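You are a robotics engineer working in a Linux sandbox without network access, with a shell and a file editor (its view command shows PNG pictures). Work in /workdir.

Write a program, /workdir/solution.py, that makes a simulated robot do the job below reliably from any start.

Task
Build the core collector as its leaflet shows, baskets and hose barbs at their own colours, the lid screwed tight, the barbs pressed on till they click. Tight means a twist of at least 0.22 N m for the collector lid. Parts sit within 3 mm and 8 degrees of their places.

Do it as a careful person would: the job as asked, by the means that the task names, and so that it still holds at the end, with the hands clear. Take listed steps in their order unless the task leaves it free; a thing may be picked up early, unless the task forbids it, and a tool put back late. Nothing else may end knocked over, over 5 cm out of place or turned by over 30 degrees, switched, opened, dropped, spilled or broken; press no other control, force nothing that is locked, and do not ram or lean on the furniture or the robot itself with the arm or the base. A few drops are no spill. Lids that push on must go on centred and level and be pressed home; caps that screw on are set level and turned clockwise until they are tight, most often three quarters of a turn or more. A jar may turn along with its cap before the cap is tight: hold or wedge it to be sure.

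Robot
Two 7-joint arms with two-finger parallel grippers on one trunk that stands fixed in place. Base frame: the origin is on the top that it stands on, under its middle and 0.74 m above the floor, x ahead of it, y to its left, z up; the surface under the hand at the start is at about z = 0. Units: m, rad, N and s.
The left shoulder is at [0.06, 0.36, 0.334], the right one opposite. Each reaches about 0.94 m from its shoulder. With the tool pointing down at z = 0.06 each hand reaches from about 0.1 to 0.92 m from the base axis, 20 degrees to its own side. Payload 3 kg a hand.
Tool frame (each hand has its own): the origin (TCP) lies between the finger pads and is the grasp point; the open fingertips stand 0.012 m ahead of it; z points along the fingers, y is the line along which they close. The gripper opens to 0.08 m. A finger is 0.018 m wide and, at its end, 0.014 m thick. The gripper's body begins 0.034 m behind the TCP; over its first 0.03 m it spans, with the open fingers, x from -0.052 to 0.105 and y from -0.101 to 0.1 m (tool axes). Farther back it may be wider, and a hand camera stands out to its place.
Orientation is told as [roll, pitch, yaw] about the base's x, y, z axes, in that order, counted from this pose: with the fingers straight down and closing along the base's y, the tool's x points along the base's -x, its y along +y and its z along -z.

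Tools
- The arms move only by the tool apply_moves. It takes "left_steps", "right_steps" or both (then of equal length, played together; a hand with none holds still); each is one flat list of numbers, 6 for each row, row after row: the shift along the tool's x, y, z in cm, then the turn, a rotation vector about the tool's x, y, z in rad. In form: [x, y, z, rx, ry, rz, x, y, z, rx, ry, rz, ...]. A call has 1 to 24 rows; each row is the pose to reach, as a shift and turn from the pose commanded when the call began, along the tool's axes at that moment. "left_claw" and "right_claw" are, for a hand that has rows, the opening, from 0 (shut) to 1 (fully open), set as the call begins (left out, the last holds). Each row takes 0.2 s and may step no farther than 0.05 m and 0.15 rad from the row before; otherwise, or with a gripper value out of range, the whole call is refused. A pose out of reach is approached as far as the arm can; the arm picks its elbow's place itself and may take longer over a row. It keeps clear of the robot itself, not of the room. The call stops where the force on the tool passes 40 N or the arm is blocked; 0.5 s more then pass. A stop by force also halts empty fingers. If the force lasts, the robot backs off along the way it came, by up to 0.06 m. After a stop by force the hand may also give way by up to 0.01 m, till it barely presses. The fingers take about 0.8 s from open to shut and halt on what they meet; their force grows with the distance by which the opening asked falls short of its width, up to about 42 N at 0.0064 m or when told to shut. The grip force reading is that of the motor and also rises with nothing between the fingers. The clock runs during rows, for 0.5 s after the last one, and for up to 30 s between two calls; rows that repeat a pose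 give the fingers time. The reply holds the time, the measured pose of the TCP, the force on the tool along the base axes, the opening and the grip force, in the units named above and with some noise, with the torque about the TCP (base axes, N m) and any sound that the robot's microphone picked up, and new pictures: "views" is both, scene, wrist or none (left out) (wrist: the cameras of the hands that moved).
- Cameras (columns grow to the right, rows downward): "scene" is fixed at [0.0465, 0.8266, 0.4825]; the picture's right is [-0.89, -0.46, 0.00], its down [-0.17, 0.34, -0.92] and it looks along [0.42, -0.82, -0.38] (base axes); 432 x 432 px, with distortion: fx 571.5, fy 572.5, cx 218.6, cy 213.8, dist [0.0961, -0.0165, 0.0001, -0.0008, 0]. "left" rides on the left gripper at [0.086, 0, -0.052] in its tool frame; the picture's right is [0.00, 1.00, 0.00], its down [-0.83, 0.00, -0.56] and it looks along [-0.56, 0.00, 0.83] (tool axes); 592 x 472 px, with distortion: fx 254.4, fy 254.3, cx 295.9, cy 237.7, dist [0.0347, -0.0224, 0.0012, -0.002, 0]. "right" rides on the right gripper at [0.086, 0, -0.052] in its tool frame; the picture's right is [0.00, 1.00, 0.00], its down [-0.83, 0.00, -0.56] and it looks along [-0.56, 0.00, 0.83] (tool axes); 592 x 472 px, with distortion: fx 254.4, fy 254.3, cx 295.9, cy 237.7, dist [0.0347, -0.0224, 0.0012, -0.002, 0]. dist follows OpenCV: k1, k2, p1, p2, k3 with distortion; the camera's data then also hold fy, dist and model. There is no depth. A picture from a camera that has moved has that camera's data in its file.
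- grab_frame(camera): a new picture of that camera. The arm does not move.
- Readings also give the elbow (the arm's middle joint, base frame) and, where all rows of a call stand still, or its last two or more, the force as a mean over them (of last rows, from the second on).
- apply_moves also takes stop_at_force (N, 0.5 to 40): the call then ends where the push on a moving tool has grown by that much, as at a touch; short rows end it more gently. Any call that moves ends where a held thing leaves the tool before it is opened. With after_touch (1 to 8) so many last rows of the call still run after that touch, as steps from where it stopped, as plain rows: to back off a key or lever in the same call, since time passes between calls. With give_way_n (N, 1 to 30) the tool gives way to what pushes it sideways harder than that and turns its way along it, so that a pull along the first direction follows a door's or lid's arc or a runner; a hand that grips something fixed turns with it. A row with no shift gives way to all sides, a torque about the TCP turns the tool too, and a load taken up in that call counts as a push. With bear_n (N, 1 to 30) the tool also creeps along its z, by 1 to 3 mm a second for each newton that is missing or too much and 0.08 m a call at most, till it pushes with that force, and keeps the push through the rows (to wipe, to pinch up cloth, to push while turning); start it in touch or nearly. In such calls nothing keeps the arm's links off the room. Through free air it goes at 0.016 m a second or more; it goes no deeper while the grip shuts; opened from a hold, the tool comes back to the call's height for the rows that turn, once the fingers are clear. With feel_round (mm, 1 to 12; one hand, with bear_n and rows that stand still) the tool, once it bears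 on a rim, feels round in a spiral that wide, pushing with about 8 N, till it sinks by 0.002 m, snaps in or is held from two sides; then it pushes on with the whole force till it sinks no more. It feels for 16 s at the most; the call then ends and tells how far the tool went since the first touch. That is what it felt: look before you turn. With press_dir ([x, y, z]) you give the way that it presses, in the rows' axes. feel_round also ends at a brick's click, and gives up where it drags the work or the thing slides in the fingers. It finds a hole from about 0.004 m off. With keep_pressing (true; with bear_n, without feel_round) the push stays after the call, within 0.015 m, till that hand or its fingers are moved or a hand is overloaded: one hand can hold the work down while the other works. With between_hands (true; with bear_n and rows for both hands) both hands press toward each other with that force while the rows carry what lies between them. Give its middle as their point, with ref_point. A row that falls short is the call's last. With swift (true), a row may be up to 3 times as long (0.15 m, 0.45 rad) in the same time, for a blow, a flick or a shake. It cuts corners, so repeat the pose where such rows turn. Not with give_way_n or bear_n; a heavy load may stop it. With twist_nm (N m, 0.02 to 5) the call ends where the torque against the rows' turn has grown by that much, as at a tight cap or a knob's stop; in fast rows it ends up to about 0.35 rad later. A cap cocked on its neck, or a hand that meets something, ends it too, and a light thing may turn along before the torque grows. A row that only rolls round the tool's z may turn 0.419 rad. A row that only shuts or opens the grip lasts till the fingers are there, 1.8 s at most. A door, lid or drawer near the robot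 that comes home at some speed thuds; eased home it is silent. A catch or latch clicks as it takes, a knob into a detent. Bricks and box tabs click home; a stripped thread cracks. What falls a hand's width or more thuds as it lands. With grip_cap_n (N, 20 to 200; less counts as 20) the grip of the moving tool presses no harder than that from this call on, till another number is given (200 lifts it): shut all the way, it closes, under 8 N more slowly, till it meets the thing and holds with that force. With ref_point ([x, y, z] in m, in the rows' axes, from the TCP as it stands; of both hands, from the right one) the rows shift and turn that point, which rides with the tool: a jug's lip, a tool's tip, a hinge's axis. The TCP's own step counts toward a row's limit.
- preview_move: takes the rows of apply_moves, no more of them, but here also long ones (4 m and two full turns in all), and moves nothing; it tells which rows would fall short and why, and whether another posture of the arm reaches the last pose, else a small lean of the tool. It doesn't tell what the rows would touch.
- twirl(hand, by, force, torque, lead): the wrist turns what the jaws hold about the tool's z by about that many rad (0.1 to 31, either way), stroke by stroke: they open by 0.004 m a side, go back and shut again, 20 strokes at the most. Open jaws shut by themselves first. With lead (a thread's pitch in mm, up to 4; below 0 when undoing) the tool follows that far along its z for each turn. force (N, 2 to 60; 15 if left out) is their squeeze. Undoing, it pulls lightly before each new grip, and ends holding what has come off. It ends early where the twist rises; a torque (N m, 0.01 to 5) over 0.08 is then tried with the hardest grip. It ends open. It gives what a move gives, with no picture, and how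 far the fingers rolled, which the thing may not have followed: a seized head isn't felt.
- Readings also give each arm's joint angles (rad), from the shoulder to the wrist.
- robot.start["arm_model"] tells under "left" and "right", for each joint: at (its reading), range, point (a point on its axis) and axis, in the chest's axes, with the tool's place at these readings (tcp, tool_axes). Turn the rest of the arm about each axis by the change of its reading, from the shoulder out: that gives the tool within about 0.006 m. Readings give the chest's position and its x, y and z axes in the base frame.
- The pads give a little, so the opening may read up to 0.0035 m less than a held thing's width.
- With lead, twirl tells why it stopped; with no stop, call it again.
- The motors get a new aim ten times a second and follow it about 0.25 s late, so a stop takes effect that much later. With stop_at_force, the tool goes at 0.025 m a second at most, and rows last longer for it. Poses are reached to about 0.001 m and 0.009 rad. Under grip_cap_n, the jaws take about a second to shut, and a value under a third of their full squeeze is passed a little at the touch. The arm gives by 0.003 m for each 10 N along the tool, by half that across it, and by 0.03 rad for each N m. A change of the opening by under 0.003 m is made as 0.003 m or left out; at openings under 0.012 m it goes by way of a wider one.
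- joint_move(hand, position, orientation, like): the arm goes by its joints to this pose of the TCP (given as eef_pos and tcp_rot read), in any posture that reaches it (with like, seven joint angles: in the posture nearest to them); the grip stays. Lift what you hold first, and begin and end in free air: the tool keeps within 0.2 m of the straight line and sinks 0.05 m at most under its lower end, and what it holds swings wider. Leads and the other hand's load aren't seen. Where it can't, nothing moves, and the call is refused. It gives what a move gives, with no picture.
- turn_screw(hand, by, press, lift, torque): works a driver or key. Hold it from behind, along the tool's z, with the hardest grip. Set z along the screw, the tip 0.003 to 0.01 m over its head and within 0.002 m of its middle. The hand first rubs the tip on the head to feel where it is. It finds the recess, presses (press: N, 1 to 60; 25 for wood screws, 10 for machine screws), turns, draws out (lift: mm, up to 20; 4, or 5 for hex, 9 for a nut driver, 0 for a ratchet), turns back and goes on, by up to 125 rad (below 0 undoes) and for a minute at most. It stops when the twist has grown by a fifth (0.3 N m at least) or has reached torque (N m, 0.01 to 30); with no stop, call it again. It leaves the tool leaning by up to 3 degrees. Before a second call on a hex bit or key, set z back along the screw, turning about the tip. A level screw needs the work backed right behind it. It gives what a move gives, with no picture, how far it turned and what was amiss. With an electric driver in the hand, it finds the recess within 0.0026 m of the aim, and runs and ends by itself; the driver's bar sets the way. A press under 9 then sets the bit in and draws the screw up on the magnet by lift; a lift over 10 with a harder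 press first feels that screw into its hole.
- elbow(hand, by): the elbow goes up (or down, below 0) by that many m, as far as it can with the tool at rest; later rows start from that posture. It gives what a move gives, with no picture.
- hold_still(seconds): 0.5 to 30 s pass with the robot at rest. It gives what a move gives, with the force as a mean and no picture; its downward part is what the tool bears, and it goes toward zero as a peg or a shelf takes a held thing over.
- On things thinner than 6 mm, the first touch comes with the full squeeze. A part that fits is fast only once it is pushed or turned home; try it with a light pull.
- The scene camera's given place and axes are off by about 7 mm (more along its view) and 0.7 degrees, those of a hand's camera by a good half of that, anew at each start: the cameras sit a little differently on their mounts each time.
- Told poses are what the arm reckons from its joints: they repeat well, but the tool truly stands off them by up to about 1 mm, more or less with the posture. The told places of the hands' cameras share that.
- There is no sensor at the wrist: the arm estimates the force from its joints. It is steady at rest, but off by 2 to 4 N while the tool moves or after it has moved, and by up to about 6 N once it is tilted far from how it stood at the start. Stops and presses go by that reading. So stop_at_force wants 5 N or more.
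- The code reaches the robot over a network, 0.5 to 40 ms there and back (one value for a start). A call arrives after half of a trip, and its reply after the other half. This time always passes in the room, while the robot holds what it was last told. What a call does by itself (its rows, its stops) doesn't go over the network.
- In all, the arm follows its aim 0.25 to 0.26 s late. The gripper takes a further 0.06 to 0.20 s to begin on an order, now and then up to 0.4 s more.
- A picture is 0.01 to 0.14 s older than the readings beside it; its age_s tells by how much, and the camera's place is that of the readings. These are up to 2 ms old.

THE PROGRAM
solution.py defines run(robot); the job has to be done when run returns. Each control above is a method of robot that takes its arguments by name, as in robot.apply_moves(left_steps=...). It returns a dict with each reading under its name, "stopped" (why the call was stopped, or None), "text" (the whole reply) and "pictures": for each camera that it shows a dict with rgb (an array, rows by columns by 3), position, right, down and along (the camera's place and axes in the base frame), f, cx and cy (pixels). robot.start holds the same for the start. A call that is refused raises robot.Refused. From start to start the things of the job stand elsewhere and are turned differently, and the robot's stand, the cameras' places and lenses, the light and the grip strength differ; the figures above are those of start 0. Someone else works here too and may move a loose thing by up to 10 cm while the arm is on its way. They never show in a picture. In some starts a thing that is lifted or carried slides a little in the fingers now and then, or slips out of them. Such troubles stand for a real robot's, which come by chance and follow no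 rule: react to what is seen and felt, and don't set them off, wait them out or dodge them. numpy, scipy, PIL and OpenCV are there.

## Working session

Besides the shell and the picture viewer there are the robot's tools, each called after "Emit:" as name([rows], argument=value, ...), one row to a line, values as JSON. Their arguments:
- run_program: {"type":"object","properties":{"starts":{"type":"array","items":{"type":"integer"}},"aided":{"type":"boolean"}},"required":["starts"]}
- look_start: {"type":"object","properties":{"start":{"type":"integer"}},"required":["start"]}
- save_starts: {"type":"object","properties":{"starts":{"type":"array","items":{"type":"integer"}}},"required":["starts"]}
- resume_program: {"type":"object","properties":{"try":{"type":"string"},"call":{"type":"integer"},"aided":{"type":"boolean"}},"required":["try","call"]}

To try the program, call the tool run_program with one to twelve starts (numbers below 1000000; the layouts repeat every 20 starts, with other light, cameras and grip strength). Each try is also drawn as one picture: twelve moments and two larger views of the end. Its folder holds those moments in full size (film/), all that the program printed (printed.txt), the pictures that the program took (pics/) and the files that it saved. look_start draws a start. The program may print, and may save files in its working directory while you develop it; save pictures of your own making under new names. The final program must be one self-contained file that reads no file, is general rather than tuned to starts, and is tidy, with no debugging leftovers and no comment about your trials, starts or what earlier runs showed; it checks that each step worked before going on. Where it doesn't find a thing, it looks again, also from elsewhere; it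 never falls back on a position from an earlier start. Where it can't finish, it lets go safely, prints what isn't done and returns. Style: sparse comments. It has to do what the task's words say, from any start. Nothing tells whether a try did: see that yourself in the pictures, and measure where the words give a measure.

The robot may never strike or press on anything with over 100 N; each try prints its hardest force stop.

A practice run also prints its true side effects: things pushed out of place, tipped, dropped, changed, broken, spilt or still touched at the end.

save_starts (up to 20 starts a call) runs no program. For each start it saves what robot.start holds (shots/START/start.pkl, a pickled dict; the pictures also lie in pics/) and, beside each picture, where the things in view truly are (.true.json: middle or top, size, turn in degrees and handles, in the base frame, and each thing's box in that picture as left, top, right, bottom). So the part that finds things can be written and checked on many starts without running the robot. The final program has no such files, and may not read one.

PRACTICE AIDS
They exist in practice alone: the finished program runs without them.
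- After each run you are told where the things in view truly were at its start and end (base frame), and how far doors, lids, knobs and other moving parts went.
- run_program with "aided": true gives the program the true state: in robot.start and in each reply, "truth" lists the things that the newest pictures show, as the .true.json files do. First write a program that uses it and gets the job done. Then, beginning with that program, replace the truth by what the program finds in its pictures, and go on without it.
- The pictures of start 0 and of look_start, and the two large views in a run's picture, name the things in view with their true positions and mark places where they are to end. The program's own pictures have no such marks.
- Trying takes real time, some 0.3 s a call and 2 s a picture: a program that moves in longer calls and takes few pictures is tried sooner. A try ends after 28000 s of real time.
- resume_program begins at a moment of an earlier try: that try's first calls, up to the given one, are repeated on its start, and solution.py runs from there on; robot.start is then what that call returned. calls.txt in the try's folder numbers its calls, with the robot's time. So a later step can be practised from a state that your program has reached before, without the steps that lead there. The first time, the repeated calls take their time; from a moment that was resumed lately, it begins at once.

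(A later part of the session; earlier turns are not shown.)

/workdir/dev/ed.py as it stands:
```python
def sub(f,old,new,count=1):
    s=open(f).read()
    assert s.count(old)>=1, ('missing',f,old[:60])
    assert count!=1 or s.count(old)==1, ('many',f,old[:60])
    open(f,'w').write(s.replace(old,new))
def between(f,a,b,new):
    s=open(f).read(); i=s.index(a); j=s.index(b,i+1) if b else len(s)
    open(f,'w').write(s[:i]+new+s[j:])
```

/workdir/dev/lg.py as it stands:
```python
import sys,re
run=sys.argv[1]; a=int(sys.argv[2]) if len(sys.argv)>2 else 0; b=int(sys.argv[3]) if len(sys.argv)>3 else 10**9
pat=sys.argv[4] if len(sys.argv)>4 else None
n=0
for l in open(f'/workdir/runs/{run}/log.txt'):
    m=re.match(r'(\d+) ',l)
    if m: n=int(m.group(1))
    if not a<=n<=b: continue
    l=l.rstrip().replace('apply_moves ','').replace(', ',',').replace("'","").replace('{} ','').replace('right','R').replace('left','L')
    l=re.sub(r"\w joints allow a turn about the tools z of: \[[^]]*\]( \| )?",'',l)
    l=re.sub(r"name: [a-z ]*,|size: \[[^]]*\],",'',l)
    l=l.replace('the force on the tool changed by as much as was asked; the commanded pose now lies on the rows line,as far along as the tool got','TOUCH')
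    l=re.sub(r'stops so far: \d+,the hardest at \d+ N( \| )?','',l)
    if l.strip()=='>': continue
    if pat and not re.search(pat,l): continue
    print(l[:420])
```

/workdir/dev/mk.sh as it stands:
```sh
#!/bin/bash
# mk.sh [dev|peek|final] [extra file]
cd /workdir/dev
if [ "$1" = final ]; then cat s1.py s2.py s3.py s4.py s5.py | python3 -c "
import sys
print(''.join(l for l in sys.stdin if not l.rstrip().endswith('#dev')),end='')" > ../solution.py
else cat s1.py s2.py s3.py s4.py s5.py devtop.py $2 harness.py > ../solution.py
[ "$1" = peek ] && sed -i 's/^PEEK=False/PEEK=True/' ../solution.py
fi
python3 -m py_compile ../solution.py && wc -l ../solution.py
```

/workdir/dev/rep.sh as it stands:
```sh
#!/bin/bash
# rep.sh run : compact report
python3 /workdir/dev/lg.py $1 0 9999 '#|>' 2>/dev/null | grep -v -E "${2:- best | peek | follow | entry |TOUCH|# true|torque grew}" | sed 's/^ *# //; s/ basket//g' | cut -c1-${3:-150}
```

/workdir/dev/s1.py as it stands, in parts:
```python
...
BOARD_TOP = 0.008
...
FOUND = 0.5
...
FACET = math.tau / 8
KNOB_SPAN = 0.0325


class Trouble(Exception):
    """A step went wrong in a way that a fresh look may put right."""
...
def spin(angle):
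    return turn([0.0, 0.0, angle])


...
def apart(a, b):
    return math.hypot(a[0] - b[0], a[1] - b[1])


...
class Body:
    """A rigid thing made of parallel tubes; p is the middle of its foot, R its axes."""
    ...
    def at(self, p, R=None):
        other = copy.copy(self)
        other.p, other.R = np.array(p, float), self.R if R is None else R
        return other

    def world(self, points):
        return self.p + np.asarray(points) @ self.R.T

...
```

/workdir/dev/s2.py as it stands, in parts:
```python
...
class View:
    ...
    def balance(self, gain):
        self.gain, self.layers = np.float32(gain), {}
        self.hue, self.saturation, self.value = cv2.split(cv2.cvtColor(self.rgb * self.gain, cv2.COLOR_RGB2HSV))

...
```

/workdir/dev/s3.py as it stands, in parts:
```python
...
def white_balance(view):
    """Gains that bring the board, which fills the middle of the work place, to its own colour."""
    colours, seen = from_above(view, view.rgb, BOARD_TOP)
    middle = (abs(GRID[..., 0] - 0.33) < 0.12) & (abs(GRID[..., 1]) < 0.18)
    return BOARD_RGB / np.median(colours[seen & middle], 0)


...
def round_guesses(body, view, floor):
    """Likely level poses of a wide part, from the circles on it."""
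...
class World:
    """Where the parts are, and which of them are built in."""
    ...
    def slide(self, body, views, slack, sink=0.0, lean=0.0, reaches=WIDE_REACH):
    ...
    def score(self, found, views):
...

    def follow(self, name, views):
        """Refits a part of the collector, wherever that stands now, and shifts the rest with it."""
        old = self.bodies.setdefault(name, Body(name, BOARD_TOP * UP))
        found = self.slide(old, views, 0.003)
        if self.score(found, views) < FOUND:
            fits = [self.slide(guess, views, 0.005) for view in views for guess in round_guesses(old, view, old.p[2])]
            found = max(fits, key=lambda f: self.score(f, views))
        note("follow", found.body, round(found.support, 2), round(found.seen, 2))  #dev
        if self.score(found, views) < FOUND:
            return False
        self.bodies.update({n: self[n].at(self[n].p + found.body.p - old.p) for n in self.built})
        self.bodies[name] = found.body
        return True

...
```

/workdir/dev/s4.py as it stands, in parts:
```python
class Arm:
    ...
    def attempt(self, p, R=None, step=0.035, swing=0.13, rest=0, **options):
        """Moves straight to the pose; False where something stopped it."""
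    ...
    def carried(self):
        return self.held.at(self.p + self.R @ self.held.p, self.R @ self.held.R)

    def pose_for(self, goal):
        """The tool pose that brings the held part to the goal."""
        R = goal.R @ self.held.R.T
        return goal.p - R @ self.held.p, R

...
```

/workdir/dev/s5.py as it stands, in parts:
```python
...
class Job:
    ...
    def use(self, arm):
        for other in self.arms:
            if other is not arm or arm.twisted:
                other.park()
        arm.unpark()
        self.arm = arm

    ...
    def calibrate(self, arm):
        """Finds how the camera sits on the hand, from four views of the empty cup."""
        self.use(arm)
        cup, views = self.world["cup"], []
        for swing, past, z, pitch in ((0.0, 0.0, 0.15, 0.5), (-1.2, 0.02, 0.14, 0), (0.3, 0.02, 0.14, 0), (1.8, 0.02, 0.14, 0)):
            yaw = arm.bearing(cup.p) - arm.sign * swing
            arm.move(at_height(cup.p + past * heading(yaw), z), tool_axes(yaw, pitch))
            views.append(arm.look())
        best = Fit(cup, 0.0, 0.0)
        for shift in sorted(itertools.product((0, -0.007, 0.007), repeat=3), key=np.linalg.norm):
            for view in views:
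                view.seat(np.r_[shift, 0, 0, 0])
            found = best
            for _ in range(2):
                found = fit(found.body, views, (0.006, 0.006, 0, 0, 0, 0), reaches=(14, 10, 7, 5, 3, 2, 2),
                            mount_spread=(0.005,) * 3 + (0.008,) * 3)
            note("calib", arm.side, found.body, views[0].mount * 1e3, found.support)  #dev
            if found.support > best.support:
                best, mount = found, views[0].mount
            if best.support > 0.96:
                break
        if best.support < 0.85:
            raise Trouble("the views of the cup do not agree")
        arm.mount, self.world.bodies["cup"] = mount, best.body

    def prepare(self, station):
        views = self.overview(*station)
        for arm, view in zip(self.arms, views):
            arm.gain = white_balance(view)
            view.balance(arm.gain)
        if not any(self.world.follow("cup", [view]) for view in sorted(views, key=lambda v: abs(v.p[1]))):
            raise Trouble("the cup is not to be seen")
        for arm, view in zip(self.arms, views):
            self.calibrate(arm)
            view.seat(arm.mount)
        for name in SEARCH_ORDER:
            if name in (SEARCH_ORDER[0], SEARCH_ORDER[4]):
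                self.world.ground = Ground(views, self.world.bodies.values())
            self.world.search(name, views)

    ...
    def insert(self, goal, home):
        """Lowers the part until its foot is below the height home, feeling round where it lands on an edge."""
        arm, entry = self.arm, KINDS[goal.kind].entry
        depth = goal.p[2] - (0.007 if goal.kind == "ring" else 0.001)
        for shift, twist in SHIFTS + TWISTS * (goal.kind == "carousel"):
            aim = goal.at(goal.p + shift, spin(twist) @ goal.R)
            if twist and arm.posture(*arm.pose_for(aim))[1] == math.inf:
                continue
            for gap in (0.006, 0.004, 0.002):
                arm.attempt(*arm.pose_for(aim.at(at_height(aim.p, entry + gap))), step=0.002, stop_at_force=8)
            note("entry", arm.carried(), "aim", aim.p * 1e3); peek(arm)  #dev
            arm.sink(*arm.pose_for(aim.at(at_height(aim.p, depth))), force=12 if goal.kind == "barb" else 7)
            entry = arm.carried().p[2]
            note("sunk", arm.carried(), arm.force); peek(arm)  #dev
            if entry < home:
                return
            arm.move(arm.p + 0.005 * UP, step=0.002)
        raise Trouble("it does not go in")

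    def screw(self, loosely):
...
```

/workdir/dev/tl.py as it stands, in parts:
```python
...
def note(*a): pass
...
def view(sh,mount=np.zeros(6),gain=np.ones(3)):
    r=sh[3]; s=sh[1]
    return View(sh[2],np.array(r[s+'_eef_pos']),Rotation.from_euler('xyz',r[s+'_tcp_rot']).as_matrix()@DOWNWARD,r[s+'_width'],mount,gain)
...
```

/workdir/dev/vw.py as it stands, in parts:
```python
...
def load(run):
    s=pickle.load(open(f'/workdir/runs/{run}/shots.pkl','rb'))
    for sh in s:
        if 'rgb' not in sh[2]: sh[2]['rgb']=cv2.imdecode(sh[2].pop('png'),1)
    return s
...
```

```bash
cd /workdir/dev; python3 - <<'E'
from ed import *
between('s3.py','    def follow(self, name, views):','        note("follow"','''    def find_cup(self, views):
        """Fits each view by itself and loosely, as the cameras are not calibrated yet."""
        self.bodies.clear()
        guesses = [guess for view in views for guess in round_guesses(Body("cup"), view, BOARD_TOP)]
        supports = [sum(self.slide(guess, [view], 0.008, 0.005, 0.015).support for view in views) for guess in guesses]
        note("cups", *guesses, [round(s, 2) for s in supports])  #dev
        if max(supports) > FOUND:
            self.bodies["cup"] = guesses[np.argmax(supports)]

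    def follow(self, name, views):
        """Refits a part of the collector, which may have been moved, and shifts the rest with it."""
        old = self[name]
        found = self.slide(old, views, 0.003)
        if self.score(found, views) < FOUND:
            guesses = [guess for view in views for guess in round_guesses(old, view, old.p[2])]
            fits = [self.slide(guess, views, 0.005) for guess in guesses if apart(guess.p, old.p) < 0.125]
            found = max([found, *fits], key=lambda f: self.score(f, views))
''')
sub('s5.py','''        if not any(self.world.follow("cup", [view]) for view in sorted(views, key=lambda v: abs(v.p[1]))):
            raise Trouble("the cup is not to be seen")
''','''        self.world.find_cup(views)
''')
sub('s5.py','''        self.use(arm)
        cup, views = self.world["cup"], []
''','''        cup, views = self.world["cup"], []
        self.use(arm)
''')
sub('s5.py','''            if entry < home:
                return
''','''            if entry < home:
                if twist:
                    arm.attempt(*arm.pose_for(aim.at(arm.carried().p, spin(math.copysign(KEY_PLAY, twist)) @ aim.R)))
                return
''')
sub('s1.py','''KNOB_SPAN = 0.0325
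''','''KNOB_SPAN = 0.0325
KEY_PLAY = 0.15  # from where the carousel just drops over the flat of the pin to the middle of its play
''')
E
cat > t32.py <<'E'
from tl import *
import sys
from multiprocessing import Pool
def one(run):
    s=load(run)
    for x in s:
        if 'collector cup' in x[4]: cup=np.array(x[4]['collector cup']['centre']); break
    V=[view(x) for x in s[:2]]
    for v in V: v.balance(white_balance(v))
    w=World()
    G=[g for v in V for g in round_guesses(Body('cup'),v,BOARD_TOP)]
    S=[sum(w.slide(g,[v],0.008,0.005,0.015).support for v in V) for g in G]
    k=np.argmax(S)
    return f"{run} err {apart(G[k].p,cup)*1e3:.0f} best {S[k]:.2f} other {max([x for x,g in zip(S,G) if apart(g.p,cup)>0.02]):.2f}"
print('\n'.join(Pool(2).map(one,sys.argv[1:])))
E
python3 t32.py 027_start110 027_start100 027_start109 $(cd ../runs; ls -d 018_* 019_* 025_*)
```

```text
027_start110 err 6 best 1.92 other 0.68
027_start100 err 2 best 1.97 other 1.02
027_start109 err 2 best 1.95 other 0.68
018_start0 err 6 best 1.94 other 1.04
018_start4 err 6 best 1.93 other 1.36
018_start7 err 2 best 1.77 other 1.09
019_start1 err 4 best 1.95 other 1.06
019_start12 err 6 best 1.95 other 1.33
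019_start13 err 2 best 1.71 other 0.65
019_start14 err 10 best 1.96 other 1.22
019_start15 err 4 best 1.93 other 1.19
019_start16 err 4 best 1.93 other 0.88
019_start17 err 11 best 1.61 other 0.56
019_start19 err 3 best 1.91 other 1.10
019_start2 err 4 best 1.94 other 0.98
019_start4 err 6 best 1.93 other 1.36
019_start5 err 6 best 1.96 other 0.93
019_start9 err 4 best 1.95 other 0.77
025_start10 err 4 best 1.92 other 0.80
025_start11 err 11 best 1.93 other 0.90
025_start18 err 0 best 1.91 other 1.21
025_start19 err 2 best 1.91 other 1.10
025_start3 err 2 best 1.91 other 1.25
025_start5 err 6 best 1.96 other 0.92
025_start6 err 2 best 1.97 other 0.60
```

```bash
cd /workdir/dev; ./mk.sh peek; ls ../runs/027_start100
```

```text
1576 ../solution.py
calls.txt
film
film.png
log.txt
pics
printed.txt
shots.pkl
solution.py
```

Emit:
run_program(starts=[120,121,122,123,124,125,126,127,128,129,130,131], aided=true)

```text
start 120: the program ran to its end; ended at 855 s after 589 calls; force stops 0; side effects: none; picture: runs/028_start120/film.png
truly, at the start (base frame, m): sieve disc middle [0.255, 0.175, 0.019], turned 149.0 degrees; basket carousel middle [0.42, 0.304, 0.018], turned -71.0 degrees; red core basket middle [0.39, -0.02, 0.031], turned -90.0 degrees; orange core basket middle [0.43, 0.125, 0.031], turned -114.0 degrees; yellow core basket middle [0.347, -0.115, 0.031], turned -74.0 degrees; green core basket middle [0.39, 0.06, 0.031], turned -90.0 degrees; blue core basket middle [0.39, -0.06, 0.031], turned -90.0 degrees; purple core basket middle [0.39, 0.02, 0.031], turned -90.0 degrees; seal ring middle [0.265, -0.205, 0.012], turned -90.0 degrees; collector lid middle [0.434, -0.242, 0.035], turned -94.0 degrees; vacuum hose barb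 middle [0.455, 0.057, 0.017], turned 159.0 degrees; probe hose barb middle [0.466, -0.05, 0.017], turned -19.0 degrees; core collector leaflet middle [0.62, 0.0, 0.133], turned -90.0 degrees; grey sorting bin middle [0.6, -0.395, 0.028], turned -90.0 degrees; yellow sorting bin middle [0.6, 0.395, 0.028], turned -90.0 degrees; core collector board middle [0.345, 0.0, 0.009], turned -90.0 degrees
truly, at the end (base frame, m): sieve disc middle [0.269, 0.0, 0.031], turned 143.0 degrees; basket carousel middle [0.27, 0.0, 0.054], turned -92.0 degrees; red core basket middle [0.269, -0.036, 0.047], turned -90.0 degrees; orange core basket middle [0.301, -0.019, 0.047], turned -114.0 degrees; yellow core basket middle [0.302, 0.018, 0.047], turned -74.0 degrees; green core basket middle [0.272, 0.036, 0.047], turned -135.0 degrees; blue core basket middle [0.239, 0.019, 0.047], turned -90.0 degrees; purple core basket middle [0.239, -0.017, 0.047], turned -135.0 degrees; seal ring middle [0.27, -0.001, 0.042], turned -90.0 degrees; collector lid middle [0.27, 0.0, 0.073], turned -91.0 degrees; vacuum hose barb middle [0.269, -0.046, 0.099], turned -62.0 degrees; probe hose barb middle [0.271, 0.046, 0.099], turned -30.0 degrees; collector cup middle [0.27, 0.0, 0.038], turned -90.0 degrees; core collector board middle [0.345, 0.0, 0.009], turned -90.0 degrees; core collector leaflet middle [0.62, 0.0, 0.133], turned -90.0 degrees; teal sorting bin middle [0.6, -0.55, 0.028], turned -90.0 degrees
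The collector is built.

start 121: the program ran to its end; ended at 779 s after 554 calls; force stops 0; side effects: none; picture: runs/028_start121/film.png
truly, at the start (base frame, m): sieve disc middle [0.242, 0.153, 0.019], turned 157.0 degrees; basket carousel middle [0.407, 0.237, 0.02], turned -82.0 degrees; red core basket middle [0.39, -0.02, 0.031], turned -90.0 degrees; orange core basket middle [0.422, 0.107, 0.031], turned 47.0 degrees; yellow core basket middle [0.433, -0.114, 0.031], turned -132.0 degrees; green core basket middle [0.39, 0.06, 0.031], turned -90.0 degrees; blue core basket middle [0.39, -0.06, 0.031], turned -90.0 degrees; purple core basket middle [0.39, 0.02, 0.031], turned -90.0 degrees; collector lid middle [0.425, -0.205, 0.035], turned -90.0 degrees; vacuum hose barb middle [0.45, 0.03, 0.025], turned -90.0 degrees; probe hose barb middle [0.45, -0.03, 0.025], turned -90.0 degrees; yellow sorting bin middle [0.6, 0.395, 0.028], turned -90.0 degrees; core collector leaflet middle [0.62, 0.0, 0.133], turned -90.0 degrees; grey sorting bin middle [0.6, -0.395, 0.028], turned -90.0 degrees; core collector board middle [0.345, 0.0, 0.009], turned -90.0 degrees; blue sorting bin middle [0.6, 0.55, 0.028], turned -90.0 degrees
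truly, at the end (base frame, m): sieve disc middle [0.271, 0.001, 0.031], turned 157.0 degrees; basket carousel middle [0.27, 0.0, 0.054], turned -92.0 degrees; red core basket middle [0.27, -0.036, 0.047], turned -90.0 degrees; orange core basket middle [0.301, -0.019, 0.047], turned 47.0 degrees; yellow core basket middle [0.302, 0.017, 0.047], turned -176.0 degrees; green core basket middle [0.271, 0.036, 0.047], turned -60.0 degrees; blue core basket middle [0.239, 0.019, 0.047], turned -91.0 degrees; purple core basket middle [0.239, -0.017, 0.047], turned -45.0 degrees; seal ring middle [0.27, 0.0, 0.042], turned -91.0 degrees; collector lid middle [0.27, 0.0, 0.073], turned -92.0 degrees; vacuum hose barb middle [0.269, -0.046, 0.099], turned -93.0 degrees; probe hose barb middle [0.272, 0.046, 0.099], turned -93.0 degrees; collector cup middle [0.27, 0.0, 0.038], turned -90.0 degrees; core collector board middle [0.345, 0.0, 0.009], turned -90.0 degrees; core collector leaflet middle [0.62, 0.0, 0.133], turned -90.0 degrees; blue sorting bin middle [0.6, 0.55, 0.028], turned -90.0 degrees
carousel: the part has slipped out.
carousel: the part has slipped out.
The collector is built.

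start 122: the program ran to its end; ended at 901 s after 608 calls; force stops 0; side effects: none; picture: runs/028_start122/film.png
truly, at the start (base frame, m): sieve disc middle [0.239, 0.217, 0.019], turned -111.0 degrees; basket carousel middle [0.405, 0.299, 0.018], turned 38.0 degrees; red core basket middle [0.39, -0.02, 0.031], turned -90.0 degrees; orange core basket middle [0.385, 0.165, 0.031], turned -116.0 degrees; yellow core basket middle [0.32, -0.092, 0.031], turned 162.0 degrees; green core basket middle [0.39, 0.06, 0.031], turned -90.0 degrees; blue core basket middle [0.39, -0.06, 0.031], turned -90.0 degrees; purple core basket middle [0.39, 0.02, 0.031], turned -90.0 degrees; seal ring middle [0.265, -0.205, 0.012], turned -90.0 degrees; collector lid middle [0.432, -0.173, 0.035], turned 180.0 degrees; vacuum hose barb middle [0.429, 0.016, 0.016], turned -65.0 degrees; probe hose barb middle [0.455, -0.053, 0.016], turned -146.0 degrees; yellow sorting bin middle [0.6, 0.395, 0.028], turned -90.0 degrees; grey sorting bin middle [0.6, -0.395, 0.028], turned -90.0 degrees; core collector leaflet middle [0.62, 0.0, 0.133], turned -90.0 degrees; blue sorting bin middle [0.6, 0.55, 0.028], turned -90.0 degrees
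truly, at the end (base frame, m): sieve disc middle [0.27, 0.0, 0.031], turned -111.0 degrees; basket carousel middle [0.27, 0.0, 0.054], turned -89.0 degrees; red core basket middle [0.271, -0.035, 0.047], turned -90.0 degrees; orange core basket middle [0.302, -0.017, 0.047], turned -116.0 degrees; yellow core basket middle [0.301, 0.019, 0.047], turned 101.0 degrees; green core basket middle [0.27, 0.036, 0.047], turned -90.0 degrees; blue core basket middle [0.239, 0.018, 0.047], turned -90.0 degrees; purple core basket middle [0.239, -0.018, 0.047], turned -135.0 degrees; seal ring middle [0.27, 0.0, 0.042], turned -91.0 degrees; collector lid middle [0.27, 0.0, 0.073], turned -92.0 degrees; vacuum hose barb middle [0.269, -0.046, 0.099], turned 31.0 degrees; probe hose barb middle [0.272, 0.046, 0.099], turned 61.0 degrees; collector cup middle [0.27, 0.0, 0.038], turned -90.0 degrees; core collector board middle [0.345, 0.0, 0.009], turned -90.0 degrees; core collector leaflet middle [0.62, 0.0, 0.133], turned -90.0 degrees; blue sorting bin middle [0.6, 0.55, 0.028], turned -90.0 degrees
The collector is built.

start 123: the program ran to its end; ended at 689 s after 502 calls; force stops 0; side effects: none; picture: runs/028_start123/film.png
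truly, at the start (base frame, m): sieve disc middle [0.259, 0.178, 0.019], turned -66.0 degrees; basket carousel middle [0.415, 0.215, 0.02], turned -55.0 degrees; red core basket middle [0.39, -0.02, 0.031], turned -90.0 degrees; orange core basket middle [0.39, 0.1, 0.031], turned -90.0 degrees; yellow core basket middle [0.433, -0.105, 0.031], turned 97.0 degrees; green core basket middle [0.39, 0.06, 0.031], turned -90.0 degrees; blue core basket middle [0.39, -0.06, 0.031], turned -90.0 degrees; purple core basket middle [0.39, 0.02, 0.031], turned -90.0 degrees; seal ring middle [0.27, -0.168, 0.012], turned -102.0 degrees; collector lid middle [0.425, -0.205, 0.035], turned -90.0 degrees; vacuum hose barb middle [0.45, 0.03, 0.025], turned -90.0 degrees; probe hose barb middle [0.45, -0.03, 0.025], turned -90.0 degrees; yellow sorting bin middle [0.6, 0.395, 0.028], turned -90.0 degrees; blue sorting bin middle [0.6, 0.55, 0.028], turned -90.0 degrees; core collector leaflet middle [0.62, 0.0, 0.133], turned -90.0 degrees; grey sorting bin middle [0.6, -0.395, 0.028], turned -90.0 degrees
truly, at the end (base frame, m): sieve disc middle [0.27, 0.0, 0.031], turned -66.0 degrees; basket carousel middle [0.27, 0.0, 0.054], turned -91.0 degrees; red core basket middle [0.269, -0.036, 0.047], turned -90.0 degrees; orange core basket middle [0.3, -0.018, 0.047], turned -90.0 degrees; yellow core basket middle [0.301, 0.018, 0.047], turned 67.0 degrees; green core basket middle [0.27, 0.036, 0.047], turned -90.0 degrees; blue core basket middle [0.239, 0.018, 0.047], turned -90.0 degrees; purple core basket middle [0.238, -0.018, 0.047], turned -135.0 degrees; seal ring middle [0.27, -0.001, 0.042], turned -88.0 degrees; collector lid middle [0.27, 0.0, 0.073], turned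 -91.0 degrees; vacuum hose barb middle [0.269, -0.046, 0.099], turned -91.0 degrees; probe hose barb middle [0.27, 0.046, 0.099], turned -90.0 degrees; collector cup middle [0.27, 0.0, 0.038], turned -90.0 degrees; core collector board middle [0.345, 0.0, 0.009], turned -90.0 degrees; core collector leaflet middle [0.62, 0.0, 0.133], turned -90.0 degrees; blue sorting bin middle [0.6, 0.55, 0.028], turned -90.0 degrees
The collector is built.

start 124: the program ran to its end; ended at 825 s after 588 calls; force stops 0; side effects: none; picture: runs/028_start124/film.png
truly, at the start (base frame, m): sieve disc middle [0.184, 0.257, 0.019], turned -179.0 degrees; basket carousel middle [0.415, 0.215, 0.02], turned -55.0 degrees; red core basket middle [0.39, -0.02, 0.031], turned -90.0 degrees; orange core basket middle [0.431, 0.113, 0.031], turned -54.0 degrees; yellow core basket middle [0.337, -0.105, 0.031], turned -106.0 degrees; green core basket middle [0.39, 0.06, 0.031], turned -90.0 degrees; blue core basket middle [0.39, -0.06, 0.031], turned -90.0 degrees; purple core basket middle [0.39, 0.02, 0.031], turned -90.0 degrees; seal ring middle [0.265, -0.205, 0.012], turned -90.0 degrees; collector lid middle [0.425, -0.205, 0.035], turned -90.0 degrees; vacuum hose barb middle [0.45, 0.03, 0.025], turned -90.0 degrees; probe hose barb middle [0.453, -0.005, 0.017], turned -43.0 degrees; yellow sorting bin middle [0.6, 0.395, 0.028], turned -90.0 degrees; core collector leaflet middle [0.62, 0.0, 0.133], turned -90.0 degrees; grey sorting bin middle [0.6, -0.395, 0.028], turned -90.0 degrees; blue sorting bin middle [0.6, 0.55, 0.028], turned -90.0 degrees
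truly, at the end (base frame, m): sieve disc middle [0.27, 0.0, 0.031], turned 173.0 degrees; basket carousel middle [0.27, 0.001, 0.054], turned -84.0 degrees; red core basket middle [0.275, -0.036, 0.047], turned -90.0 degrees; orange core basket middle [0.303, -0.014, 0.047], turned -55.0 degrees; yellow core basket middle [0.299, 0.022, 0.047], turned -106.0 degrees; green core basket middle [0.266, 0.036, 0.047], turned -120.0 degrees; blue core basket middle [0.237, 0.015, 0.047], turned -115.0 degrees; purple core basket middle [0.242, -0.021, 0.047], turned -120.0 degrees; seal ring middle [0.27, 0.001, 0.042], turned -89.0 degrees; collector lid middle [0.27, 0.0, 0.073], turned -91.0 degrees; vacuum hose barb middle [0.269, -0.046, 0.099], turned -91.0 degrees; probe hose barb middle [0.271, 0.046, 0.099], turned 60.0 degrees; collector cup middle [0.27, 0.0, 0.038], turned -90.0 degrees; core collector board middle [0.345, 0.0, 0.009], turned -90.0 degrees; core collector leaflet middle [0.62, 0.0, 0.133], turned -90.0 degrees; blue sorting bin middle [0.6, 0.55, 0.028], turned -90.0 degrees
lid: the part has slipped out.
The collector is built.

start 125: the program ran to its end; ended at 895 s after 611 calls; force stops 0; side effects: none; picture: runs/028_start125/film.png
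truly, at the start (base frame, m): sieve disc middle [0.238, 0.277, 0.019], turned 31.0 degrees; basket carousel middle [0.392, 0.252, 0.02], turned -87.0 degrees; red core basket middle [0.39, 0.03, 0.031], turned -90.0 degrees; orange core basket middle [0.328, 0.161, 0.031], turned -102.0 degrees; yellow core basket middle [0.341, -0.069, 0.031], turned -178.0 degrees; green core basket middle [0.39, 0.11, 0.031], turned -90.0 degrees; blue core basket middle [0.303, -0.042, 0.031], turned -86.0 degrees; purple core basket middle [0.39, 0.07, 0.031], turned -90.0 degrees; seal ring middle [0.265, -0.155, 0.012], turned -90.0 degrees; collector lid middle [0.418, -0.175, 0.035], turned 100.0 degrees; vacuum hose barb middle [0.435, 0.109, 0.017], turned 163.0 degrees; probe hose barb middle [0.442, -0.007, 0.017], turned -34.0 degrees; core collector leaflet middle [0.62, 0.05, 0.133], turned -90.0 degrees; grey sorting bin middle [0.6, -0.345, 0.028], turned -90.0 degrees; yellow sorting bin middle [0.6, 0.445, 0.028], turned -90.0 degrees; core collector board middle [0.345, 0.05, 0.009], turned -90.0 degrees
truly, at the end (base frame, m): sieve disc middle [0.27, 0.049, 0.031], turned 38.0 degrees; basket carousel middle [0.27, 0.05, 0.054], turned -92.0 degrees; red core basket middle [0.269, 0.014, 0.047], turned -90.0 degrees; orange core basket middle [0.301, 0.032, 0.047], turned -102.0 degrees; yellow core basket middle [0.302, 0.067, 0.047], turned -148.0 degrees; green core basket middle [0.272, 0.086, 0.047], turned -120.0 degrees; blue core basket middle [0.239, 0.069, 0.047], turned -86.0 degrees; purple core basket middle [0.238, 0.033, 0.047], turned -135.0 degrees; seal ring middle [0.27, 0.049, 0.042], turned -139.0 degrees; collector lid middle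 [0.27, 0.05, 0.073], turned -91.0 degrees; vacuum hose barb middle [0.269, 0.004, 0.099], turned 58.0 degrees; probe hose barb middle [0.271, 0.096, 0.099], turned 62.0 degrees; collector cup middle [0.27, 0.05, 0.038], turned -90.0 degrees; core collector board middle [0.345, 0.05, 0.009], turned -90.0 degrees; core collector leaflet middle [0.62, 0.05, 0.133], turned -90.0 degrees; blue sorting bin middle [0.6, 0.6, 0.028], turned -90.0 degrees
ring: the part has slipped out.
The collector is built.

start 126: the program ran to its end; ended at 870 s after 617 calls; force stops 0; side effects: none; picture: runs/028_start126/film.png
truly, at the start (base frame, m): sieve disc middle [0.231, 0.207, 0.019], turned -176.0 degrees; basket carousel middle [0.398, 0.275, 0.02], turned -162.0 degrees; red core basket middle [0.39, 0.03, 0.031], turned -90.0 degrees; orange core basket middle [0.351, 0.159, 0.031], turned 85.0 degrees; yellow core basket middle [0.283, -0.062, 0.031], turned -96.0 degrees; green core basket middle [0.39, 0.11, 0.031], turned -90.0 degrees; blue core basket middle [0.39, -0.01, 0.031], turned -90.0 degrees; purple core basket middle [0.39, 0.07, 0.031], turned -90.0 degrees; seal ring middle [0.25, -0.25, 0.011], turned 83.0 degrees; collector lid middle [0.425, -0.155, 0.035], turned -90.0 degrees; vacuum hose barb middle [0.455, 0.108, 0.017], turned 160.0 degrees; probe hose barb middle [0.431, 0.048, 0.017], turned 171.0 degrees; yellow sorting bin middle [0.6, 0.445, 0.028], turned -90.0 degrees; core collector leaflet middle [0.62, 0.05, 0.133], turned -90.0 degrees; blue sorting bin middle [0.6, 0.6, 0.028], turned -90.0 degrees; grey sorting bin middle [0.6, -0.345, 0.028], turned -90.0 degrees
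truly, at the end (base frame, m): basket carousel middle [0.27, 0.05, 0.054], turned -93.0 degrees; red core basket middle [0.269, 0.014, 0.047], turned -90.0 degrees; orange core basket middle [0.301, 0.031, 0.047], turned 86.0 degrees; yellow core basket middle [0.303, 0.067, 0.047], turned -111.0 degrees; green core basket middle [0.272, 0.085, 0.047], turned -90.0 degrees; blue core basket middle [0.241, 0.069, 0.047], turned -90.0 degrees; purple core basket middle [0.239, 0.033, 0.047], turned -135.0 degrees; seal ring middle [0.271, 0.05, 0.042], turned 82.0 degrees; collector lid middle [0.27, 0.05, 0.073], turned -92.0 degrees; vacuum hose barb middle [0.269, 0.004, 0.099], turned 28.0 degrees; probe hose barb middle [0.271, 0.096, 0.099], turned -63.0 degrees; collector cup middle [0.27, 0.05, 0.038], turned -90.0 degrees; core collector board middle [0.345, 0.05, 0.009], turned -90.0 degrees; core collector leaflet middle [0.62, 0.05, 0.133], turned -90.0 degrees; blue sorting bin middle [0.6, 0.6, 0.028], turned -90.0 degrees
The collector is built.

start 127: the program ran to its end; ended at 874 s after 635 calls; force stops 0; side effects: none; picture: runs/028_start127/film.png
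truly, at the start (base frame, m): sieve disc middle [0.172, 0.229, 0.019], turned -5.0 degrees; basket carousel middle [0.364, 0.286, 0.02], turned 26.0 degrees; red core basket middle [0.34, -0.02, 0.031], turned -90.0 degrees; orange core basket middle [0.356, 0.17, 0.031], turned -157.0 degrees; yellow core basket middle [0.272, -0.113, 0.031], turned 127.0 degrees; green core basket middle [0.34, 0.06, 0.031], turned -90.0 degrees; blue core basket middle [0.34, -0.06, 0.031], turned -90.0 degrees; purple core basket middle [0.34, 0.02, 0.031], turned -90.0 degrees; seal ring middle [0.215, -0.205, 0.012], turned -90.0 degrees; collector lid middle [0.375, -0.205, 0.035], turned -90.0 degrees; vacuum hose barb middle [0.4, 0.03, 0.025], turned -90.0 degrees; probe hose barb middle [0.372, -0.046, 0.017], turned -163.0 degrees; core collector leaflet middle [0.57, 0.0, 0.133], turned -90.0 degrees; yellow sorting bin middle [0.55, 0.395, 0.028], turned -90.0 degrees; grey sorting bin middle [0.55, -0.395, 0.028], turned -90.0 degrees; blue sorting bin middle [0.55, 0.55, 0.028], turned -90.0 degrees
truly, at the end (base frame, m): sieve disc middle [0.221, 0.0, 0.031], turned -7.0 degrees; basket carousel middle [0.22, 0.0, 0.054], turned -89.0 degrees; red core basket middle [0.221, -0.036, 0.047], turned -90.0 degrees; orange core basket middle [0.252, -0.017, 0.047], turned -157.0 degrees; yellow core basket middle [0.251, 0.018, 0.047], turned 127.0 degrees; green core basket middle [0.22, 0.036, 0.047], turned -45.0 degrees; blue core basket middle [0.188, 0.017, 0.047], turned -90.0 degrees; purple core basket middle [0.19, -0.019, 0.047], turned -135.0 degrees; seal ring middle [0.22, 0.0, 0.042], turned -167.0 degrees; collector lid middle [0.22, 0.0, 0.073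], turned -91.0 degrees; vacuum hose barb middle [0.219, -0.046, 0.099], turned -93.0 degrees; probe hose barb middle [0.221, 0.046, 0.099], turned -30.0 degrees; collector cup middle [0.22, 0.0, 0.038], turned -90.0 degrees; core collector board middle [0.295, 0.0, 0.009], turned -90.0 degrees; core collector leaflet middle [0.57, 0.0, 0.133], turned -90.0 degrees; blue sorting bin middle [0.55, 0.55, 0.028], turned -90.0 degrees
sieve: the cup is not where it was.
ring: something is in the fingers' way.
The collector is built.

start 128: the program ran to its end; ended at 946 s after 663 calls; force stops 0; side effects: none; picture: runs/028_start128/film.png
truly, at the start (base frame, m): sieve disc middle [0.179, 0.163, 0.019], turned 92.0 degrees; basket carousel middle [0.402, 0.188, 0.02], turned -63.0 degrees; red core basket middle [0.39, -0.12, 0.031], turned -90.0 degrees; orange core basket middle [0.302, -0.003, 0.031], turned -163.0 degrees; yellow core basket middle [0.39, -0.2, 0.031], turned -90.0 degrees; green core basket middle [0.39, -0.04, 0.031], turned -90.0 degrees; blue core basket middle [0.39, -0.16, 0.031], turned -90.0 degrees; purple core basket middle [0.39, -0.08, 0.031], turned -90.0 degrees; seal ring middle [0.265, -0.305, 0.012], turned -90.0 degrees; collector lid middle [0.425, -0.305, 0.035], turned -90.0 degrees; vacuum hose barb middle [0.437, -0.043, 0.017], turned -172.0 degrees; probe hose barb middle [0.459, -0.122, 0.017], turned 136.0 degrees; core collector leaflet middle [0.622, -0.073, 0.133], turned -90.0 degrees; grey sorting bin middle [0.6, -0.495, 0.028], turned -90.0 degrees; core collector board middle [0.345, -0.1, 0.009], turned -90.0 degrees; yellow sorting bin middle [0.6, 0.295, 0.028], turned -90.0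 degrees
truly, at the end (base frame, m): basket carousel middle [0.27, -0.1, 0.054], turned -91.0 degrees; orange core basket middle [0.301, -0.118, 0.047], turned -148.0 degrees; yellow core basket middle [0.302, -0.082, 0.047], turned -121.0 degrees; green core basket middle [0.271, -0.064, 0.047], turned -90.0 degrees; blue core basket middle [0.239, -0.08, 0.047], turned -90.0 degrees; purple core basket middle [0.238, -0.116, 0.047], turned -45.0 degrees; seal ring middle [0.269, -0.099, 0.042], turned -89.0 degrees; collector lid middle [0.27, -0.1, 0.073], turned -91.0 degrees; vacuum hose barb middle [0.269, -0.146, 0.099], turned 143.0 degrees; probe hose barb middle [0.271, -0.054, 0.099], turned -156.0 degrees; collector cup middle [0.27, -0.1, 0.038], turned -90.0 degrees; core collector board middle [0.345, -0.1, 0.009], turned -90.0 degrees; core collector leaflet middle [0.622, -0.073, 0.133], turned -90.0 degrees; teal sorting bin middle [0.6, -0.65, 0.028], turned -90.0 degrees
green barb: the part has slipped out.
blue barb: the part has slipped out.
The collector is built.

start 129: the program ran to its end; ended at 744 s after 556 calls; force stops 0; side effects: none; picture: runs/028_start129/film.png
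truly, at the start (base frame, m): sieve disc middle [0.259, 0.244, 0.019], turned -74.0 degrees; basket carousel middle [0.408, 0.308, 0.02], turned -9.0 degrees; red core basket middle [0.39, 0.03, 0.031], turned -90.0 degrees; orange core basket middle [0.366, 0.123, 0.031], turned -122.0 degrees; yellow core basket middle [0.428, -0.038, 0.031], turned 114.0 degrees; green core basket middle [0.416, 0.11, 0.031], turned 91.0 degrees; blue core basket middle [0.39, -0.01, 0.031], turned -90.0 degrees; purple core basket middle [0.39, 0.07, 0.031], turned -90.0 degrees; seal ring middle [0.25, -0.112, 0.012], turned 176.0 degrees; collector lid middle [0.438, -0.145, 0.035], turned -179.0 degrees; vacuum hose barb middle [0.45, 0.08, 0.025], turned -90.0 degrees; probe hose barb middle [0.45, 0.041, 0.017], turned 69.0 degrees; core collector leaflet middle [0.62, 0.05, 0.133], turned -90.0 degrees; grey sorting bin middle [0.6, -0.345, 0.028], turned -90.0 degrees; yellow sorting bin middle [0.6, 0.445, 0.028], turned -90.0 degrees; core collector board middle [0.345, 0.05, 0.009], turned -90.0 degrees
truly, at the end (base frame, m): sieve disc middle [0.27, 0.051, 0.031], turned -76.0 degrees; basket carousel middle [0.27, 0.051, 0.054], turned -90.0 degrees; red core basket middle [0.271, 0.015, 0.047], turned -90.0 degrees; orange core basket middle [0.302, 0.033, 0.047], turned -121.0 degrees; yellow core basket middle [0.301, 0.069, 0.047], turned 135.0 degrees; green core basket middle [0.27, 0.088, 0.047], turned 60.0 degrees; blue core basket middle [0.239, 0.068, 0.047], turned -90.0 degrees; purple core basket middle [0.239, 0.032, 0.047], turned -90.0 degrees; seal ring middle [0.27, 0.051, 0.042], turned -169.0 degrees; collector lid middle [0.27, 0.05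, 0.073], turned -91.0 degrees; vacuum hose barb middle [0.269, 0.004, 0.099], turned -91.0 degrees; probe hose barb middle [0.271, 0.096, 0.099], turned -60.0 degrees; collector cup middle [0.27, 0.05, 0.038], turned -90.0 degrees; core collector board middle [0.345, 0.05, 0.009], turned -90.0 degrees; core collector leaflet middle [0.62, 0.05, 0.133], turned -90.0 degrees; blue sorting bin middle [0.6, 0.6, 0.028], turned -90.0 degrees
sieve: the part has slipped out.
The collector is built.

start 130: the program ran to its end; ended at 745 s after 539 calls; force stops 0; side effects: none; picture: runs/028_start130/film.png
truly, at the start (base frame, m): sieve disc middle [0.253, 0.202, 0.019], turned -123.0 degrees; basket carousel middle [0.415, 0.165, 0.02], turned -55.0 degrees; red core basket middle [0.39, -0.07, 0.031], turned -90.0 degrees; orange core basket middle [0.39, 0.05, 0.031], turned -90.0 degrees; yellow core basket middle [0.39, -0.15, 0.031], turned -90.0 degrees; green core basket middle [0.39, 0.01, 0.031], turned -90.0 degrees; blue core basket middle [0.362, -0.112, 0.031], turned 68.0 degrees; purple core basket middle [0.39, -0.03, 0.031], turned -90.0 degrees; seal ring middle [0.229, -0.244, 0.012], turned 0.0 degrees; collector lid middle [0.397, -0.266, 0.035], turned -99.0 degrees; vacuum hose barb middle [0.423, -0.046, 0.017], turned -175.0 degrees; probe hose barb middle [0.45, -0.08, 0.025], turned -90.0 degrees; grey sorting bin middle [0.6, -0.445, 0.028], turned -90.0 degrees; teal sorting bin middle [0.6, -0.6, 0.028], turned -90.0 degrees; yellow sorting bin middle [0.6, 0.345, 0.028], turned -90.0 degrees; core collector leaflet middle [0.62, -0.05, 0.133], turned -90.0 degrees
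truly, at the end (base frame, m): sieve disc middle [0.27, -0.052, 0.031], turned -122.0 degrees; basket carousel middle [0.27, -0.051, 0.054], turned -90.0 degrees; red core basket middle [0.271, -0.087, 0.047], turned -90.0 degrees; orange core basket middle [0.302, -0.069, 0.047], turned -89.0 degrees; yellow core basket middle [0.301, -0.033, 0.047], turned -45.0 degrees; green core basket middle [0.271, -0.015, 0.047], turned -45.0 degrees; blue core basket middle [0.239, -0.034, 0.047], turned 68.0 degrees; purple core basket middle [0.239, -0.07, 0.047], turned -45.0 degrees; seal ring middle [0.27, -0.051, 0.042], turned 16.0 degrees; collector lid middle [0.27, -0.052, 0.073], turned -91.0 degrees; vacuum hose barb middle [0.269, -0.097, 0.099], turned -27.0 degrees; probe hose barb middle [0.271, -0.006, 0.099], turned -92.0 degrees; collector cup middle [0.27, -0.052, 0.038], turned -90.0 degrees; core collector board middle [0.345, -0.05, 0.009], turned -90.0 degrees; core collector leaflet middle [0.62, -0.05, 0.133], turned -90.0 degrees
The collector is built.

start 131: the program ran to its end; ended at 732 s after 534 calls; force stops 0; side effects: none; picture: runs/028_start131/film.png
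truly, at the start (base frame, m): sieve disc middle [0.257, 0.334, 0.019], turned 2.0 degrees; basket carousel middle [0.448, 0.268, 0.02], turned -89.0 degrees; red core basket middle [0.39, 0.03, 0.031], turned -90.0 degrees; orange core basket middle [0.284, 0.169, 0.031], turned 38.0 degrees; yellow core basket middle [0.309, -0.063, 0.031], turned -51.0 degrees; green core basket middle [0.39, 0.11, 0.031], turned -90.0 degrees; blue core basket middle [0.39, -0.01, 0.031], turned -90.0 degrees; purple core basket middle [0.39, 0.07, 0.031], turned -90.0 degrees; seal ring middle [0.265, -0.155, 0.012], turned -90.0 degrees; collector lid middle [0.425, -0.155, 0.035], turned -90.0 degrees; vacuum hose barb middle [0.45, 0.08, 0.025], turned -90.0 degrees; probe hose barb middle [0.45, 0.02, 0.025], turned -90.0 degrees; core collector leaflet middle [0.62, 0.05, 0.133], turned -90.0 degrees; yellow sorting bin middle [0.6, 0.445, 0.028], turned -90.0 degrees; blue sorting bin middle [0.6, 0.6, 0.028], turned -90.0 degrees; grey sorting bin middle [0.6, -0.345, 0.028], turned -90.0 degrees
truly, at the end (base frame, m): sieve disc middle [0.269, 0.049, 0.031], turned 1.0 degrees; basket carousel middle [0.27, 0.049, 0.054], turned -94.0 degrees; red core basket middle [0.269, 0.014, 0.047], turned -90.0 degrees; orange core basket middle [0.3, 0.03, 0.047], turned 39.0 degrees; yellow core basket middle [0.302, 0.066, 0.047], turned -52.0 degrees; green core basket middle [0.273, 0.085, 0.047], turned -120.0 degrees; blue core basket middle [0.24, 0.069, 0.047], turned -90.0 degrees; purple core basket middle [0.239, 0.033, 0.047], turned -135.0 degrees; seal ring middle [0.271, 0.049, 0.042], turned -75.0 degrees; collector lid middle [0.27, 0.049, 0.073], turned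 -93.0 degrees; vacuum hose barb middle [0.268, 0.003, 0.099], turned -91.0 degrees; probe hose barb middle [0.272, 0.095, 0.099], turned -92.0 degrees; collector cup middle [0.27, 0.049, 0.038], turned -90.0 degrees; core collector board middle [0.345, 0.05, 0.009], turned -90.0 degrees; core collector leaflet middle [0.62, 0.05, 0.133], turned -90.0 degrees; blue sorting bin middle [0.6, 0.6, 0.028], turned -90.0 degrees
The collector is built.
```

```bash
cd /workdir/dev; grep -E "# (sits|follow|sunk|hold) carousel|TROUBLE" ../runs/028_start124/log.txt | cut -c1-120 | head -40; echo; ./rep.sh 028_start127 | grep -n -B6 -A3 TROUBLE | cut -c1-170; grep -E "# sits red" ../runs/028_start128/log.txt | tail -1
```

```text
   # hold carousel(268.9,45.5,88.1 t0 y-0 |e -0.2,0.5,-0.4 T0 Y0) fit carousel(268.8,45.2,88.6 t0 y-0 |e -0.2,0.2,0.1 T0
   # hold carousel(270.3,0.6,78.4 t0 y-0 |e 0.3,0.6,-0.1 T0 Y0) fit carousel(270.3,0.6,78.4 t0 y-0 |e 0.2,0.6,-0.1 T0 Y0
   # sunk carousel(270.2,0.3,41.7 t0 y0 |e 0.2,0.3,-0.8 T2 Y4) [-0.7,-1.0,2.1]
   # sits carousel(269.8,0.7,42.2 t0 y4 |e -0.2,-0.3,-0.3 T0 Y4) [0.3,0.4,0.2] 1.0 0.97
   # follow carousel(270.1,0.6,42.0 t0 y4 |e 0.1,-0.4,-0.5 T0 Y4) 1.0 1.0
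   # follow carousel(270.2,0.8,42.0 t0 y4 |e 0.2,-0.2,-0.5 T0 Y4) 1.0 0.97
   # follow carousel(270.1,0.8,42.0 t0 y4 |e 0.1,-0.2,-0.5 T0 Y4) 1.0 0.91
   # follow carousel(270.1,0.7,42.0 t0 y4 |e 0.1,-0.3,-0.5 T0 Y4) 1.0 0.77
   # follow carousel(269.9,0.8,42.0 t0 y4 |e -0.1,-0.2,-0.5 T0 Y4) 1.0 0.7
   # follow carousel(270.3,0.5,42.0 t0 y6 |e 0.3,0.5,-0.5 T0 Y6) 1.0 0.79
   # follow carousel(270.1,0.3,42.0 t0 y6 |e 0.1,0.3,-0.5 T0 Y6) 1.0 0.61
   # follow carousel(270.1,0.5,42.0 t0 y6 |e 0.1,0.5,-0.5 T0 Y6) 1.0 0.53
   # follow carousel(270.2,0.3,42.0 t0 y6 |e 0.2,0.3,-0.5 T0 Y6) 1.0 0.61
   # follow carousel(270.5,0.4,42.0 t0 y6 |e 0.5,0.4,-0.5 T0 Y6) 1.0 0.63
   # follow carousel(270.5,0.5,42.0 t0 y6 |e 0.5,0.5,-0.5 T0 Y6) 1.0 0.54
   # follow carousel(270.3,0.8,42.0 t0 y7 |e 0.3,0.8,-0.5 T0 Y7) 1.0 0.54
   # follow carousel(270.3,0.5,42.0 t0 y7 |e 0.3,0.5,-0.5 T0 Y7) 1.0 0.69
   # follow carousel(270.2,0.6,42.0 t0 y7 |e 0.2,0.6,-0.5 T0 Y7) 1.0 0.64
   # follow carousel(270.2,0.4,42.0 t0 y6 |e 0.2,0.4,-0.5 T0 Y6) 0.99 0.57
   # follow carousel(270.2,0.5,42.0 t0 y6 |e 0.2,0.5,-0.5 T0 Y6) 1.0 0.6
   # follow carousel(270.1,0.6,42.0 t0 y6 |e 0.1,0.6,-0.5 T0 Y6) 1.0 0.56
   # follow carousel(270.2,0.6,42.0 t0 y6 |e 0.2,0.6,-0.5 T0 Y6) 1.0 0.52
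   # TROUBLE lid the part has slipped out

1-cups cup(218.0,4.0,8.0 t0) cup(248.0,34.0,8.0 t0) cup(218.0,36.0,8.0 t0) cup(214.0,6.0,8.0 t0) cup(232.0,-202.0,8.0 t0) cup(248.0,-10.0,8.0 t0) [1.53,
2-calib L cup(219.8,0.8,8.0 t0 |e -0.2,0.8,0.0 T0 Y0) [-0.3,-1.7,-3.1,-2.5,-0.5,-3.5] 0.996
3-calib R cup(220.1,0.1,8.0 t0 |e 0.1,0.1,0.0 T0 Y0) [-7.0,-2.8,8.3,0.4,4.4,-3.5] 0.998
4-plan sieve(170.3,229.2,8.0 t0 |e -1.7,0.2,0.0 T0) R 6.8 [0.0,0.0,21.9] 0.04 goal [220.1,0.1,20.0]
5-hold sieve(181.2,22.4,87.7 t0 |e 0.1,0.4,-0.3 T0) fit sieve(180.6,22.7,87.7 t0 |e -0.5,0.8,-0.3 T0) [0.85,0.86] 0.7 [-0.7,-0.0,0.3]
6:TROUBLE sieve the cup is not where it was
7-plan sieve(208.8,159.9,8.0 t0 |e -1.2,-0.1,0.0 T0) R 2.8 [0.0,0.0,19.5] 0.04 goal [220.0,0.1,20.0]
8-hold sieve(242.1,39.0,88.7 t0 |e 0.1,0.0,-0.3 T0) fit sieve(241.9,39.1,88.7 t0 |e -0.1,0.1,-0.3 T0) [0.71,0.7] 0.5 [0.0,0.1,-0.0]
9-hold sieve(219.2,-0.0,78.5 t0 |e 0.2,-0.0,0.5 T0) fit sieve(218.8,-0.8,78.7 t1 |e -0.3,-0.9,0.7 T0) [0.78,0.78] 1.3 [0.9,0.0,-0.2]
--
59-sits orange(251.3,-16.5,24.2 t0 |e -0.7,0.5,0.2 T0) [-0.5,0.1,0.2] 0.96 0.41
60-sits red(220.8,-35.5,24.0 t0 |e -0.2,0.5,0.0 T0) [-0.2,-0.2,0.0] 0.89 0.07
61-sits purple(189.8,-18.3,24.2 t0 |e -0.2,0.7,0.2 T0) [0.4,-0.3,0.2] 0.93 0.33
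62-sits blue(188.2,17.4,23.9 t0 |e 0.2,0.4,-0.1 T0) [-0.5,-0.6,-0.1] 0.96 0.36
63-sits green(219.5,36.9,24.2 t0 |e -0.5,0.9,0.2 T0) [0.0,0.2,0.2] 0.78 0.4
64-plan ring(215.4,-204.7,8.0 t0 |e 0.4,0.3,0.0 T0) L 1.7 [44.0,44.0,16.0] 0.02 goal [220.2,0.7,55.0]
65:TROUBLE ring something is in the fingers way
66-plan ring(236.2,-226.6,8.0 t0 |e 0.2,0.4,0.0 T0) L 2.9 [16.1,60.1,16.0] 0.02 goal [219.3,0.2,55.0]
67-hold ring(219.4,-44.8,86.4 t0 |e -1.6,-2.8,0.4 T0) fit ring(220.3,-41.9,86.3 t0 |e -0.7,0.1,0.3 T0) [0.51,0.89] 5.0 [2.9,0.9,0.1]
68-hold ring(219.9,0.7,64.0 t0 |e -0.1,-0.3,-0.0 T0) fit ring(220.0,0.8,63.9 t0 |e -0.0,-0.2,-0.1 T0) [0.93,0.91] 0.4 [0.1,0.1,0.1]
   # sits red basket(269.0,-134.9,24.0 t0 |e -0.0,0.1,-0.0 T0) [-0.0,0.6,-0.0] 1.0 0.08
```

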